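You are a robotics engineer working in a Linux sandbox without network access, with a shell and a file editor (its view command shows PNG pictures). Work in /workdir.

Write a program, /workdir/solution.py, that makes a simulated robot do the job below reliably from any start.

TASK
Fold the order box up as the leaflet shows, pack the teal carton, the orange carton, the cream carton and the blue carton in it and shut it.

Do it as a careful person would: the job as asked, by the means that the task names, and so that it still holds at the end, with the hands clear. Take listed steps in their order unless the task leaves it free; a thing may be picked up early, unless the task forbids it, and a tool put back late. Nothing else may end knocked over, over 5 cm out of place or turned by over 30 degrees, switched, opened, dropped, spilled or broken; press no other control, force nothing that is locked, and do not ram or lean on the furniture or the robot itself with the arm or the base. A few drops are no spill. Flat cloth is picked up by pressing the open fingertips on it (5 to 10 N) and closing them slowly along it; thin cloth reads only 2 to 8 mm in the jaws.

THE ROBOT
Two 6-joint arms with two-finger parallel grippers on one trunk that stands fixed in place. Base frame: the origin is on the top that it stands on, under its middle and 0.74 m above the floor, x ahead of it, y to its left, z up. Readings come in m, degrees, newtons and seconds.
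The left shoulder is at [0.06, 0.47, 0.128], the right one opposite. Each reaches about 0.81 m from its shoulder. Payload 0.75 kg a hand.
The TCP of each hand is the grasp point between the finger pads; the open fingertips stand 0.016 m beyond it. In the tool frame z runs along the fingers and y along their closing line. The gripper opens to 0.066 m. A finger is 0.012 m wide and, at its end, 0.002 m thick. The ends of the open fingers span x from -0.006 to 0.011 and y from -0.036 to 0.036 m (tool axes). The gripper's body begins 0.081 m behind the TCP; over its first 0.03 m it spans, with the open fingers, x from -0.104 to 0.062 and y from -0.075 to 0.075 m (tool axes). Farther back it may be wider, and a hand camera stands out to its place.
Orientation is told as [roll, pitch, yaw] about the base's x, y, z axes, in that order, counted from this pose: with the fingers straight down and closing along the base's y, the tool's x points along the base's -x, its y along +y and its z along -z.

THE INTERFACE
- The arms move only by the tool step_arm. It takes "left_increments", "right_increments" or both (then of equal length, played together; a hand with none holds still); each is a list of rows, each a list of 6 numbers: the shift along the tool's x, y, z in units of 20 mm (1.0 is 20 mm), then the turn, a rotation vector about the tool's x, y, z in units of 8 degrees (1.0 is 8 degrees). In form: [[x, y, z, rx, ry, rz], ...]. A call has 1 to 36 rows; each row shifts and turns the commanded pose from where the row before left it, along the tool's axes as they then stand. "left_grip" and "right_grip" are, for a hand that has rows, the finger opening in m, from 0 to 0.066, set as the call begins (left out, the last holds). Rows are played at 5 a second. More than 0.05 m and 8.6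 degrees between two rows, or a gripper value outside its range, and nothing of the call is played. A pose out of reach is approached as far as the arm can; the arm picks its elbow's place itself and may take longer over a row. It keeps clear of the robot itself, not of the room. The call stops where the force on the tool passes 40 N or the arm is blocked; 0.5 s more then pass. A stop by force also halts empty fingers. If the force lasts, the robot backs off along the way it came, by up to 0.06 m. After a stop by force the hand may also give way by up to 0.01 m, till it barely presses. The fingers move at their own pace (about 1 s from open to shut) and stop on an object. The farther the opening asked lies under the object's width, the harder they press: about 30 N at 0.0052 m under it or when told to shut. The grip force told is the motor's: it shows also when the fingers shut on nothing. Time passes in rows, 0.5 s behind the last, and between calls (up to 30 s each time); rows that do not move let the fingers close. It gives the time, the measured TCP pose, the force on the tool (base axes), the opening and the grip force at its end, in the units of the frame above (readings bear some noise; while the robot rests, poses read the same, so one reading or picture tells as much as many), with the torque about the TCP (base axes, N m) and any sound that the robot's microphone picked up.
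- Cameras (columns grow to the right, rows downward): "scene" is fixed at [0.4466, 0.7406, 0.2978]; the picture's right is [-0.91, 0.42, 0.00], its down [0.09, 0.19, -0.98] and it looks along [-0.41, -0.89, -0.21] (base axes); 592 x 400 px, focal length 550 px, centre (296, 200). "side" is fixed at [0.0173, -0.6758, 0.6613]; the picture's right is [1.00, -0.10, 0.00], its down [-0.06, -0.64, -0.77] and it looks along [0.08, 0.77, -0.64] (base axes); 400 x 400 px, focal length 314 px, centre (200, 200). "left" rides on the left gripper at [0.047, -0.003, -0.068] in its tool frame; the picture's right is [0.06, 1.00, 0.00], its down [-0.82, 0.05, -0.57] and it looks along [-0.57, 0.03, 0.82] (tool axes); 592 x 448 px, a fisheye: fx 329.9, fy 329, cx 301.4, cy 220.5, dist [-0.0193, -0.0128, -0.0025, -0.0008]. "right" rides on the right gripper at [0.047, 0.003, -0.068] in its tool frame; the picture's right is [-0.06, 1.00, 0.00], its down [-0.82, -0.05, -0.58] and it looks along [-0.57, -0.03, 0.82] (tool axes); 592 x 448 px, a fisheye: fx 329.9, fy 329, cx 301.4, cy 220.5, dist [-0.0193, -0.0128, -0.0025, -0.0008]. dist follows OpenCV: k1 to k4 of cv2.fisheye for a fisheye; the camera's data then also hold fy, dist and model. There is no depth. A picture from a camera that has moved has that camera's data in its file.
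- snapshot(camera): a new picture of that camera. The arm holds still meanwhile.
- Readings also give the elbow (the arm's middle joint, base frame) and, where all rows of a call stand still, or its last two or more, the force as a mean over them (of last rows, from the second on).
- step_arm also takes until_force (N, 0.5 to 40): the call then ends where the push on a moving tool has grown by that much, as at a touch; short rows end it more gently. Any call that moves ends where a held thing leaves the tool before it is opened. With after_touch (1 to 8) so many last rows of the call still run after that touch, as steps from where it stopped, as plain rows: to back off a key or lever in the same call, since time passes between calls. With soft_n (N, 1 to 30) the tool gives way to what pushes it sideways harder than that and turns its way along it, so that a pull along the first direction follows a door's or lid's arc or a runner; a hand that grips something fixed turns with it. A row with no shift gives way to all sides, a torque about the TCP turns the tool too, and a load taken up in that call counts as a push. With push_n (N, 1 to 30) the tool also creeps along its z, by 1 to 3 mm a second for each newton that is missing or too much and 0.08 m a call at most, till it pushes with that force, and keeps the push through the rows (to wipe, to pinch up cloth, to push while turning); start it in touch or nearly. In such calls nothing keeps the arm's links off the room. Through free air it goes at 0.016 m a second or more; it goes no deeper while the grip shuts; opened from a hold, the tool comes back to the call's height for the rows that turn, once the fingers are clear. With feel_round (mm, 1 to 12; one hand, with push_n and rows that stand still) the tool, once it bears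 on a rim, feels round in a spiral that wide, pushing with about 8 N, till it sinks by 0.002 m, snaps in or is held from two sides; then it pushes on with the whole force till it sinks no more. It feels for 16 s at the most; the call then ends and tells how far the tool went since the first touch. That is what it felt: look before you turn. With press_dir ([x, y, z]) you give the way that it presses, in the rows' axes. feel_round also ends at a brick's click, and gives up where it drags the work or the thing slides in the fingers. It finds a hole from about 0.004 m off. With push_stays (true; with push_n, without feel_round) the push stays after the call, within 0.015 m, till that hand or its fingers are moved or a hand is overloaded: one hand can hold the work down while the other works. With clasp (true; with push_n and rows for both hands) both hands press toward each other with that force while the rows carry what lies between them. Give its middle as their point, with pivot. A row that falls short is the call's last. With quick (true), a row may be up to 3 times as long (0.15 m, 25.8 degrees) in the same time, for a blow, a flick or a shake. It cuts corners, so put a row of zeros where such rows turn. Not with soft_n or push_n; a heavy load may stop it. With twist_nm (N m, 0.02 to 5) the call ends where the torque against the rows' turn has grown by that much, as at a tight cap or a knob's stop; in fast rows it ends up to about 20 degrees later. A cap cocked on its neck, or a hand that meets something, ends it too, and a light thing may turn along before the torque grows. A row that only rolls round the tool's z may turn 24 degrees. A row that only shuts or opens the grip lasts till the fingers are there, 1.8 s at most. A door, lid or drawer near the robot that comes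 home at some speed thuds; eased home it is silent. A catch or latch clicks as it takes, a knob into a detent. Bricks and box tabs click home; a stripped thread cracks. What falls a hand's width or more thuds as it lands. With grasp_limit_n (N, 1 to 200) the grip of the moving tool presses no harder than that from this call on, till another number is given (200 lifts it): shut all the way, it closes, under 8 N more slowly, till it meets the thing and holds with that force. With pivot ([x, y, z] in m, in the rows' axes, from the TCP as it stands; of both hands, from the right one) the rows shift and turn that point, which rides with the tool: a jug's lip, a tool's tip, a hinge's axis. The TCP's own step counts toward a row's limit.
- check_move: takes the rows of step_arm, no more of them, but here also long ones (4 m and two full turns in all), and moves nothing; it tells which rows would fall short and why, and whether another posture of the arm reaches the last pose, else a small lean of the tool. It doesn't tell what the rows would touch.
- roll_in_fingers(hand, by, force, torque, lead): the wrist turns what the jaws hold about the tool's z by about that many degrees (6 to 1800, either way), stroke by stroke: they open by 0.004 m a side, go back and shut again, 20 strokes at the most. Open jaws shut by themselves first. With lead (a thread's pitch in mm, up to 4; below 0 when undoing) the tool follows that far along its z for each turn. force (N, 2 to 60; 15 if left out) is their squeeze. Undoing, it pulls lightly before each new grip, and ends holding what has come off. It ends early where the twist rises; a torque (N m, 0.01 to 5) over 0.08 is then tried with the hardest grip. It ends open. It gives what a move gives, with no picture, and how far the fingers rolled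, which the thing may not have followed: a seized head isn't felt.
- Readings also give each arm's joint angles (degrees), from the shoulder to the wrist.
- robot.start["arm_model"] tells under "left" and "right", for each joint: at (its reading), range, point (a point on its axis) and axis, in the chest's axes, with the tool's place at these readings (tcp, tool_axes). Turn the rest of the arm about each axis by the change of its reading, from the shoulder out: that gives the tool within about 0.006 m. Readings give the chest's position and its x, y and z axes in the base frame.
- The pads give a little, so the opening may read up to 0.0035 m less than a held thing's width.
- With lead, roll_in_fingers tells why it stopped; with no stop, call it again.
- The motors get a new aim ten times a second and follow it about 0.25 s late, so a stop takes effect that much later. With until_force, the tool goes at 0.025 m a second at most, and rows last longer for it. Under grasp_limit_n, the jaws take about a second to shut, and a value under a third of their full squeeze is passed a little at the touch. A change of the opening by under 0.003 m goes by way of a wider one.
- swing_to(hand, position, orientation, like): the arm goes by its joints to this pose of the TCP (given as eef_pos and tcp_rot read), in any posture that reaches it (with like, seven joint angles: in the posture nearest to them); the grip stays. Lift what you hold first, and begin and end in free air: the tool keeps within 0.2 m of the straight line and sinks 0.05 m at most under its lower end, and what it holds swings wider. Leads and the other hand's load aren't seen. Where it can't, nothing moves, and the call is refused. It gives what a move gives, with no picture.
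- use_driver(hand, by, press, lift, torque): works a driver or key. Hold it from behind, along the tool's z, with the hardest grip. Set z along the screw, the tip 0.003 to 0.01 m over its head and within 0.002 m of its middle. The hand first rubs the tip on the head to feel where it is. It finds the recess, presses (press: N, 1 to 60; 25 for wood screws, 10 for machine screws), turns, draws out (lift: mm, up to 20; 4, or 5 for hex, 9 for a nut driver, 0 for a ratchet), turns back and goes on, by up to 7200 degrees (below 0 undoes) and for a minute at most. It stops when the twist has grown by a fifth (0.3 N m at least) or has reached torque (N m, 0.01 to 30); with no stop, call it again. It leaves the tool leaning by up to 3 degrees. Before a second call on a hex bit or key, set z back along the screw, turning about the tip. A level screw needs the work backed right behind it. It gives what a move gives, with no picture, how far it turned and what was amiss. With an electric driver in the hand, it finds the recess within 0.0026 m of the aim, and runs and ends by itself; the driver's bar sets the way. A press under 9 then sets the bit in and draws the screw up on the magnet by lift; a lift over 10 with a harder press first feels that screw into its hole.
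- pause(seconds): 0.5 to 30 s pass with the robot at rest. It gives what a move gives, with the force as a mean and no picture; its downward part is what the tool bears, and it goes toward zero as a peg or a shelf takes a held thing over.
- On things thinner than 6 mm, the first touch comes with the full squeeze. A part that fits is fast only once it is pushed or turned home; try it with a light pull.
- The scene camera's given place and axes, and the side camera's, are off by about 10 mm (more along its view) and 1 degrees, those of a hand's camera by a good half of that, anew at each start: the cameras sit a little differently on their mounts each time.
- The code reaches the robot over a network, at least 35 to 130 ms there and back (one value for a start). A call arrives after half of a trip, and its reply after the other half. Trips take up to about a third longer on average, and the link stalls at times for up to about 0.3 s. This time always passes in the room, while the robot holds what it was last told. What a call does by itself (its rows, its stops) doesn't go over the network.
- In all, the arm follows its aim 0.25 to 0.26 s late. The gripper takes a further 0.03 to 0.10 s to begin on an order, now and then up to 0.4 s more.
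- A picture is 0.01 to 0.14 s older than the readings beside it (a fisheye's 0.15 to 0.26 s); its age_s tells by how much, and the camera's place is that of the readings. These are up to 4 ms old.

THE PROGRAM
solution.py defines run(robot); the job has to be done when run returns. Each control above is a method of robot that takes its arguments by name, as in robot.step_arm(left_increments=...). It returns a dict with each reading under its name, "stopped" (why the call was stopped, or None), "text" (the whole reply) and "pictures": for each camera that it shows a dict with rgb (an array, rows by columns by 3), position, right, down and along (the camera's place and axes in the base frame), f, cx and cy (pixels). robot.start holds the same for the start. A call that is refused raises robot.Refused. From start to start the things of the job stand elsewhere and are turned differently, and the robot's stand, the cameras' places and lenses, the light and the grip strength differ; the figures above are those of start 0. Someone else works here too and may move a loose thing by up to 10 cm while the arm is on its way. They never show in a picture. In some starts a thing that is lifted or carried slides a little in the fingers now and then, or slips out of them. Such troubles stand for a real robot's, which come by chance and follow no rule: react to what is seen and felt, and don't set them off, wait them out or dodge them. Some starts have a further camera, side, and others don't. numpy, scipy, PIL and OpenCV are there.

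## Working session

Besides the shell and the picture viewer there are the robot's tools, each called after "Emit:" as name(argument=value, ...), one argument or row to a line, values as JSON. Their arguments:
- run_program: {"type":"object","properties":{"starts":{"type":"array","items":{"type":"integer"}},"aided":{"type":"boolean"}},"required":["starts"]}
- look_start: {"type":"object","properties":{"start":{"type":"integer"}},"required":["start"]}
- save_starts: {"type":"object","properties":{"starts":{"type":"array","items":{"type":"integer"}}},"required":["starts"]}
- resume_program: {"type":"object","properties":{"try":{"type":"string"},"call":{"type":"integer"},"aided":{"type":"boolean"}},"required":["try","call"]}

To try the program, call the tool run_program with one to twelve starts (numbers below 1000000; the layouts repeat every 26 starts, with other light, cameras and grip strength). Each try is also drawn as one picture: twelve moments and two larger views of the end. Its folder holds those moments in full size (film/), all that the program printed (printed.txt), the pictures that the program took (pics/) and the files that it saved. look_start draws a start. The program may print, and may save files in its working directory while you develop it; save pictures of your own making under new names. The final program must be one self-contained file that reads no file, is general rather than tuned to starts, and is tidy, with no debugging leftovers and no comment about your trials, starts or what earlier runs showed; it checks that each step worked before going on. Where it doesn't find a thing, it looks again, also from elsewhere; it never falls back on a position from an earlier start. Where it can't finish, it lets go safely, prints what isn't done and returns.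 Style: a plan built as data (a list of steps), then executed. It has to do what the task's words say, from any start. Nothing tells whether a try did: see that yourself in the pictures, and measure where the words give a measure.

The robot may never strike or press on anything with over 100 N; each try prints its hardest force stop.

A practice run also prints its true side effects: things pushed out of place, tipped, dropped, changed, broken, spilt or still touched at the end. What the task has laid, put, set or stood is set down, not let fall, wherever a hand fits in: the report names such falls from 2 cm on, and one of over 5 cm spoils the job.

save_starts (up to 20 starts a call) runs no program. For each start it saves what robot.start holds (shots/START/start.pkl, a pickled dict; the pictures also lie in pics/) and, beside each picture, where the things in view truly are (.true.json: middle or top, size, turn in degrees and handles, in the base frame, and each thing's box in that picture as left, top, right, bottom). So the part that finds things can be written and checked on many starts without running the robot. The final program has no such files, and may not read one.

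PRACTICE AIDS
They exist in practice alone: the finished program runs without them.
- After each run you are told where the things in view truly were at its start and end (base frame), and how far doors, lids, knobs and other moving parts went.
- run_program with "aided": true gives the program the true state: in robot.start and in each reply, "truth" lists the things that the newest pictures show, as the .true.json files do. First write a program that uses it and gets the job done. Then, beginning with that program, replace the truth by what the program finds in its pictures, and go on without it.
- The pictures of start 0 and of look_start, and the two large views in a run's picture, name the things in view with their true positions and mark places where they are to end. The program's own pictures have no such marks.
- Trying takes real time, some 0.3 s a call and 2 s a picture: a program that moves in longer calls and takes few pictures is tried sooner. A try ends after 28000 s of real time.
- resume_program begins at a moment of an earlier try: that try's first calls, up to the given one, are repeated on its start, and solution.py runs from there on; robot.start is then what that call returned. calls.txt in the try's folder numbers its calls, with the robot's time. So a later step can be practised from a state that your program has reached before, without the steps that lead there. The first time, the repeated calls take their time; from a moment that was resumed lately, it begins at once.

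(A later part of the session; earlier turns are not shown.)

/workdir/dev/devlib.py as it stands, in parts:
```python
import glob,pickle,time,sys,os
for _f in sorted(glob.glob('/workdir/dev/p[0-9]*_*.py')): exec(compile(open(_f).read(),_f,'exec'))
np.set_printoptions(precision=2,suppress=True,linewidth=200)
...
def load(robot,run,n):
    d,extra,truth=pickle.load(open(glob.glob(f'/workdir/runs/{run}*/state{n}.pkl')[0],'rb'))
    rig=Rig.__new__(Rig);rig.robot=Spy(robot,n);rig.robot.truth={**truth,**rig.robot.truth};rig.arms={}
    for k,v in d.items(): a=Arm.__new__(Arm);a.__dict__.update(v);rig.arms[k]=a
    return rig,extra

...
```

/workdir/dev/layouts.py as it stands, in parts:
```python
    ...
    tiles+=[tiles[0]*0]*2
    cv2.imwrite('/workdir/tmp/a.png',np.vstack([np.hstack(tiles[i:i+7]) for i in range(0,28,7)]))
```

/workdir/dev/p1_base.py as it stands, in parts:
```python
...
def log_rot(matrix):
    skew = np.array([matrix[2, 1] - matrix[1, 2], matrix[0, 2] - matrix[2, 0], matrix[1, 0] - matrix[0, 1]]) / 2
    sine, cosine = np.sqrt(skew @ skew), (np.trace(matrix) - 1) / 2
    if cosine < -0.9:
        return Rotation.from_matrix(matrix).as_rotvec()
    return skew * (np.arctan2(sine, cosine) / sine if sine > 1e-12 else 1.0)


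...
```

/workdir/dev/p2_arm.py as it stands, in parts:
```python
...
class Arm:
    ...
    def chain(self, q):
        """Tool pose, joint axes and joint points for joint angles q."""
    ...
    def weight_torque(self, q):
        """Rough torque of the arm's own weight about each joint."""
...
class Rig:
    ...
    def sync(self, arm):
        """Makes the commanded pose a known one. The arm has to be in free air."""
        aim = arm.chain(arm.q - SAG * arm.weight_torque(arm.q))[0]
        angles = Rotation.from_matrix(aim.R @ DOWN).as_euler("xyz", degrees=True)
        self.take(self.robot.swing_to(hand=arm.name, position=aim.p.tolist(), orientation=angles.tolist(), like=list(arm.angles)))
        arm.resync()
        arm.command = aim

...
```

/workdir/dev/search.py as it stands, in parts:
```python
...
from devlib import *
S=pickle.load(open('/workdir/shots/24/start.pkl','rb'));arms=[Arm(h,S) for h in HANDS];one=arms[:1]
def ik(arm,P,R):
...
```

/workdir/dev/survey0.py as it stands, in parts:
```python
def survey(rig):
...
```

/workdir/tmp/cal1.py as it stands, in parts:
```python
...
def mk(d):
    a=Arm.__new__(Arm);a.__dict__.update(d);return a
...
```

```bash
cd /workdir; cat > tmp/cal5.py <<'E'
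import sys; sys.path.insert(0,'/workdir/tmp')
from cal1 import *
np.set_printoptions(precision=2)
for n in (0,4,6):
    S,arms,box=pickle.load(open(f'runs/047_start{n}/survey.pkl','rb'))
    for h in HANDS:
        ds=[d for c,p,d,t in S if c==h];a=mk(ds[0])
        tool,ax,pt=a.chain(np.zeros(6))
        print(n,h,'pts',(pt*1e3).round(1).tolist(),'tcp',tool.p*1e3);print('    ax',ax.round(4).tolist())
        for d in ds:
            q=np.radians(np.array(d['angles'])[JOINTS]);c=a.chain(q)[0];print('   ',(d['reading'].p-c.p)*1e3,np.degrees(log_rot(d['reading'].R@c.R.T)),np.degrees(d['q']-q)*2)
E
OMP_NUM_THREADS=1 python3 tmp/cal5.py; python3 -c "
import pickle;s=pickle.load(open('/workdir/shots/4/start.pkl','rb'));print(s['arm_model']['left'])"
```

```text
0 left pts [[60.1, 470.0, 79.7], [60.1, 470.0, 127.7], [119.6, 470.0, 427.8], [119.7, 470.0, 627.8], [119.7, 470.1, 727.8], [119.7, 470.0, 832.5]] tcp [119.6 470.  927.5]
    ax [[0.0, 0.0, -1.0], [0.0001, 1.0, 0.0], [0.0001, 1.0, -0.0], [0.0001, -0.0001, -1.0], [0.0001, 1.0, -0.0001], [0.0001, 0.0, -1.0]]
    [ 0.33 -0.15  0.33] [ 0.02 -0.09 -0.04] [ 0.02  0.04 -0.1  -0.09  0.03 -0.02]
    [-0.4  -0.17  0.54] [ 0.03  0.02 -0.05] [ 0.04  0.02 -0.14  0.02  0.14 -0.01]
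    [-0.17 -0.16  0.38] [-0.02  0.02  0.09] [ 0.05 -0.03 -0.04 -0.13  0.04  0.26]
    [0.18 0.12 0.4 ] [-0.02 -0.02  0.06] [-0.   -0.06  0.01 -0.09  0.03  0.12]
    [-0.06  0.04  0.18] [ 0.02 -0.04 -0.02] [ 0.03 -0.01 -0.02 -0.05  0.04  0.02]
    [-0.09  0.14 -0.1 ] [ 0.08 -0.03 -0.06] [ 0.02  0.01 -0.02 -0.02  0.09 -0.03]
    [-0.23  0.24  0.37] [-0.04 -0.04  0.  ] [ 0.04 -0.09  0.08 -0.03 -0.02  0.05]
0 right pts [[60.1, -470.0, 79.7], [60.1, -470.0, 127.7], [119.6, -470.0, 427.8], [119.7, -470.0, 627.7], [119.6, -470.0, 727.8], [119.7, -470.0, 832.5]] tcp [ 119.68 -470.02  927.51]
    ax [[0.0, 0.0, 1.0], [-0.0, 1.0, 0.0], [-0.0, 1.0, 0.0], [-0.0, 0.0, 1.0], [-0.0001, 1.0, -0.0], [0.0, -0.0, 1.0]]
    [-0.22  0.12  0.02] [-0.08  0.01  0.05] [ 0.08  0.05 -0.04 -0.04  0.07  0.04]
    [0.09 0.07 0.56] [ 0.01 -0.07  0.04] [ 0.05 -0.04 -0.08 -0.07  0.11  0.03]
    [-0.01 -0.23  0.22] [-0.03  0.03 -0.06] [-0.06 -0.08 -0.03 -0.07  0.13  0.11]
    [-0.2   0.33  0.47] [ 0.02 -0.02  0.04] [ 0.2  -0.01 -0.08 -0.08 -0.    0.21]
    [0.17 0.02 0.18] [-0.06 -0.08 -0.02] [ 0.05  0.01 -0.05 -0.1   0.05  0.11]
    [-0.09 -0.23  0.23] [-0.04 -0.02  0.07] [-0.01 -0.05 -0.05 -0.02  0.14 -0.05]
    [-0.22 -0.19  0.1 ] [-0.13  0.06  0.06] [ 0.01  0.05 -0.04  0.05  0.12 -0.06]
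4 left pts [[60.1, 470.1, 80.1], [60.1, 470.1, 128.1], [119.7, 470.1, 428.1], [119.7, 470.1, 628.1], [119.7, 470.1, 728.1], [119.6, 470.0, 832.8]] tcp [119.55 470.1  927.8 ]
    ax [[0.0, 0.0, -1.0], [0.0001, 1.0, 0.0], [0.0001, 1.0, -0.0], [-0.0, 0.0, -1.0], [-0.0, 1.0, -0.0], [0.0001, 0.0, -1.0]]
    [ 0.13 -0.25 -0.13] [ 0.01 -0.01 -0.04] [ 0.01  0.06 -0.02 -0.01 -0.03 -0.02]
    [ 0.27  0.11 -0.41] [ 0.02  0.01 -0.02] [-0.04  0.02  0.06  0.   -0.05 -0.06]
    [ 0.12 -0.28 -0.15] [-0.07 -0.02  0.08] [ 0.02  0.03  0.02 -0.   -0.15  0.06]
    [-0.38  0.02 -0.41] [0.02 0.01 0.02] [ 0.07  0.03  0.05 -0.04 -0.07  0.1 ]
    [-0.04 -0.19  0.07] [-0.07 -0.07 -0.03] [ 0.03 -0.02  0.02 -0.05 -0.07  0.01]
    [ 0.18 -0.13 -0.09] [0.06 0.03 0.11] [-0.01  0.05 -0.06 -0.06  0.05  0.16]
    [0.03 0.14 0.24] [ 0.01  0.01 -0.03] [-0.01 -0.02 -0.    0.    0.04 -0.03]
4 right pts [[60.1, -469.9, 80.1], [60.1, -469.9, 128.1], [119.6, -469.9, 428.1], [119.6, -469.9, 628.2], [119.6, -469.9, 728.2], [119.6, -469.8, 832.9]] tcp [ 119.53 -469.83  927.91]
    ax [[0.0, 0.0, 1.0], [0.0, 1.0, 0.0], [0.0, 1.0, 0.0], [0.0, -0.0, 1.0], [0.0001, 1.0, 0.0], [-0.0001, -0.0, 1.0]]
    [-0.24  0.13 -0.37] [0.06 0.04 0.04] [ 0.01 -0.02  0.09  0.07 -0.1  -0.04]
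    [-0.19 -0.06  0.05] [-0.04 -0.02 -0.04] [ 0.07  0.01 -0.02 -0.03  0.04  0.13]
    [ 0.01 -0.33 -0.21] [ 0.01  0.07 -0.05] [-0.16 -0.08  0.07  0.17  0.05 -0.18]
    [-0.06  0.03  0.05] [ 0.    0.06 -0.1 ] [ 0.05  0.   -0.01 -0.04  0.    0.19]
    [-0.18 -0.32 -0.42] [-0.02  0.02  0.03] [ 0.01 -0.03  0.1   0.01 -0.05 -0.03]
    [-0.12  0.03  0.14] [ 0.02 -0.01 -0.04] [ 0.15  0.   -0.02 -0.14  0.04  0.24]
    [ 0.01 -0.09 -0.05] [-0.04 -0.05  0.02] [ 0.04  0.02 -0.   -0.04  0.03  0.03]
6 left pts [[60.1, 470.2, 80.0], [60.1, 470.2, 128.0], [119.6, 470.2, 428.1], [119.6, 470.2, 628.1], [119.6, 470.3, 728.1], [119.6, 470.2, 832.8]] tcp [119.53 470.18 927.87]
    ax [[0.0, 0.0, -1.0], [-0.0, 1.0, 0.0], [-0.0, 1.0, 0.0], [0.0001, -0.0, -1.0], [0.0001, 1.0, 0.0], [0.0001, -0.0, -1.0]]
    [-0.16 -0.18  0.38] [-0.01 -0.03  0.05] [ 0.07 -0.   -0.07 -0.02  0.05  0.12]
    [-0.21 -0.12 -0.28] [-0.02 -0.01 -0.05] [ 0.03 -0.    0.06  0.01 -0.08 -0.02]
    [-0.25 -0.08  0.34] [-0.01 -0.01  0.03] [ 0.04 -0.08  0.02 -0.01  0.    0.09]
    [-0.16 -0.39  0.06] [-0.04  0.03  0.06] [ 0.05  0.01 -0.    0.05 -0.04  0.07]
    [0.06 0.04 0.18] [0.05 0.01 0.01] [-0.01  0.01 -0.05 -0.01  0.09  0.01]
    [ 0.33 -0.27  0.23] [ 0.03 -0.07  0.03] [ 0.04  0.02 -0.09 -0.09 -0.02  0.12]
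    [-0.26  0.03 -0.32] [ 0.11  0.07 -0.07] [ 0.03  0.06 -0.02 -0.01  0.08 -0.04]
6 right pts [[60.1, -469.8, 80.0], [60.1, -469.8, 128.0], [119.7, -469.8, 428.1], [119.8, -469.8, 627.9], [119.8, -469.8, 728.0], [119.8, -469.8, 832.7]] tcp [ 119.73 -469.84  927.68]
    ax [[0.0, 0.0, 1.0], [0.0001, 1.0, 0.0], [0.0001, 1.0, -0.0], [0.0002, -0.0, 1.0], [0.0001, 1.0, 0.0001], [0.0001, -0.0001, 1.0]]
    [-0.22 -0.19  0.16] [ 0.    0.09 -0.05] [-0.04 -0.02 -0.01  0.07  0.08  0.01]
    [-0.05  0.24  0.61] [ 0.14  0.   -0.03] [-0.01 -0.08 -0.01  0.06 -0.03 -0.  ]
    [-0.42 -0.24  0.15] [0.04 0.03 0.  ] [ 0.04 -0.1   0.08  0.04 -0.01  0.02]
    [-0.04  0.1   0.11] [ 0.01  0.07 -0.03] [-0.02  0.01 -0.04  0.09  0.04 -0.04]
    [ 0.09 -0.04  0.46] [ 0.07 -0.09 -0.04] [ 0.02 -0.09  0.02 -0.08 -0.03  0.09]
    [ 0.21 -0.15  0.28] [ 0.01  0.01 -0.03] [-0.05 -0.04 -0.02  0.02  0.06 -0.02]
    [-0.09 -0.68  0.02] [-0.01 -0.03 -0.12] [-0.03 -0.12  0.17 -0.01 -0.05  0.09]
{'at': [5.54, -5.75, 0.0, 87.73, -0.03, 99.23, 5.47], 'range': [[-175.0, 175.0], [-104.0, 70.0], [0.0, 0.0], [2.0, 178.0], [-175.0, 175.0], [-105.0, 126.0], [-175.0, 175.0]], 'point': [[0.06, 0.47, -0.048], [0.06, 0.47, 0.0], [0.06, 0.47, 0.0], [0.0891, 0.4672, 0.3045], [0.2862, 0.448, 0.3324], [0.3847, 0.4385, 0.3463], [0.3826, 0.4387, 0.2416]], 'axis': [[0.0, 0.0, -1.0], [0.0966, 0.9953, 0.0], [0.0, 0.0, 0.0], [0.0966, 0.9953, 0.0], [-0.9856, 0.0957, -0.1395], [0.0965, 0.9953, 0.0006], [0.0209, -0.0026, 0.9998]], 'slides': [False, False, False, False, False, False, False], 'tcp': [0.3807, 0.439, 0.1466], 'tool_axes': [[-0.9998, 0.0005, 0.0201], [0.0005, 1.0, 0.0026], [-0.0201, 0.0026, -0.9998]]}
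```

```bash
cd /workdir; cat > tmp/tr1.py <<'E'
import sys; sys.path.insert(0,'/workdir/dev')
import devlib; from devlib import *
s=pickle.load(open('shots/24/start.pkl','rb'));A={h:Arm(h,s) for h in HANDS}
rows={h:[] for h in HANDS}
for r in ('041','046','048','052','053'):
    try: L=pickle.load(open(f'runs/{r}_start24/log.pkl','rb'))
    except Exception as e: print(r,e);continue
    kind={int(l.split()[0]):l.split()[-1] for l in open(f'runs/{r}_start24/calls.txt') if l[0].isdigit()}
    for (n0,p),(n,d) in zip(L,L[1:]):
        for h in HANDS:
            if np.abs(d[h]['qc']-p[h]['qc']).max()>.05 and not np.any(d[h]['push']):
                z=A[h].chain(d[h]['q'])[0].p[2]
                if kind.get(n)=='swing_to' or z>.09: rows[h].append((kind.get(n)=='swing_to',d[h]['way'],d[h]['qc']-d[h]['q'],A[h].weight_torque(d[h]['q']),d[h]['qc']-p[h]['qc'],d[h]['e']))
import matplotlib; matplotlib.use('Agg'); import matplotlib.pyplot as plt
f,ax=plt.subplots(2,6,figsize=(18,8))
for k,h in enumerate(HANDS):
    sw,way,be,tq,dq,e=(np.array(c) for c in zip(*rows[h]));be=np.degrees(be);print(h,len(sw),sw.sum(),'err rms',np.sqrt((e**2).mean(0))*1e3,e.mean(0)*1e3)
    for i in range(6):
        x=tq[:,i] if i in(1,2,3,4) else np.degrees(dq[:,i])
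        for s_,m in((1,'o'),(0,'x')): ax[k,i].scatter(x[sw==s_],be[sw==s_,i],c=np.where(way[sw==s_,i]>0,'r','b'),marker=m)
        ax[k,i].grid()
plt.tight_layout();plt.savefig('tmp/a.png',dpi=90)
E
OMP_NUM_THREADS=1 python3 tmp/tr1.py
```

```text
Traceback (most recent call last):
  File "/workdir/tmp/tr1.py", line 14, in <module>
    import matplotlib; matplotlib.use('Agg'); import matplotlib.pyplot as plt
    ^^^^^^^^^^^^^^^^^
ModuleNotFoundError: No module named 'matplotlib'
```

```bash
cd /workdir; ls; wc -l dev/*.py
```

```text
dev
old
pics
runs
shots
solution.py
start0
tmp
    13 dev/cam0.py
    47 dev/coll.py
    11 dev/cover.py
    99 dev/devlib.py
    58 dev/fake.py
    17 dev/hand.py
    25 dev/kin.py
    28 dev/layouts.py
    55 dev/lib0.py
    13 dev/mont.py
   110 dev/p1_base.py
   247 dev/p2_arm.py
    78 dev/p3_box.py
   183 dev/p4_vision.py
   237 dev/p5_room.py
   291 dev/p6_ways.py
   456 dev/p7_job.py
    36 dev/p8_plan.py
    10 dev/plot.py
    17 dev/probe_fit.py
    21 dev/probe_fit2.py
    96 dev/search.py
     7 dev/smap.py
     9 dev/st.py
    36 dev/station.py
    27 dev/survey0.py
    18 dev/tops.py
    75 dev/x_fold.py
  2320 total
```

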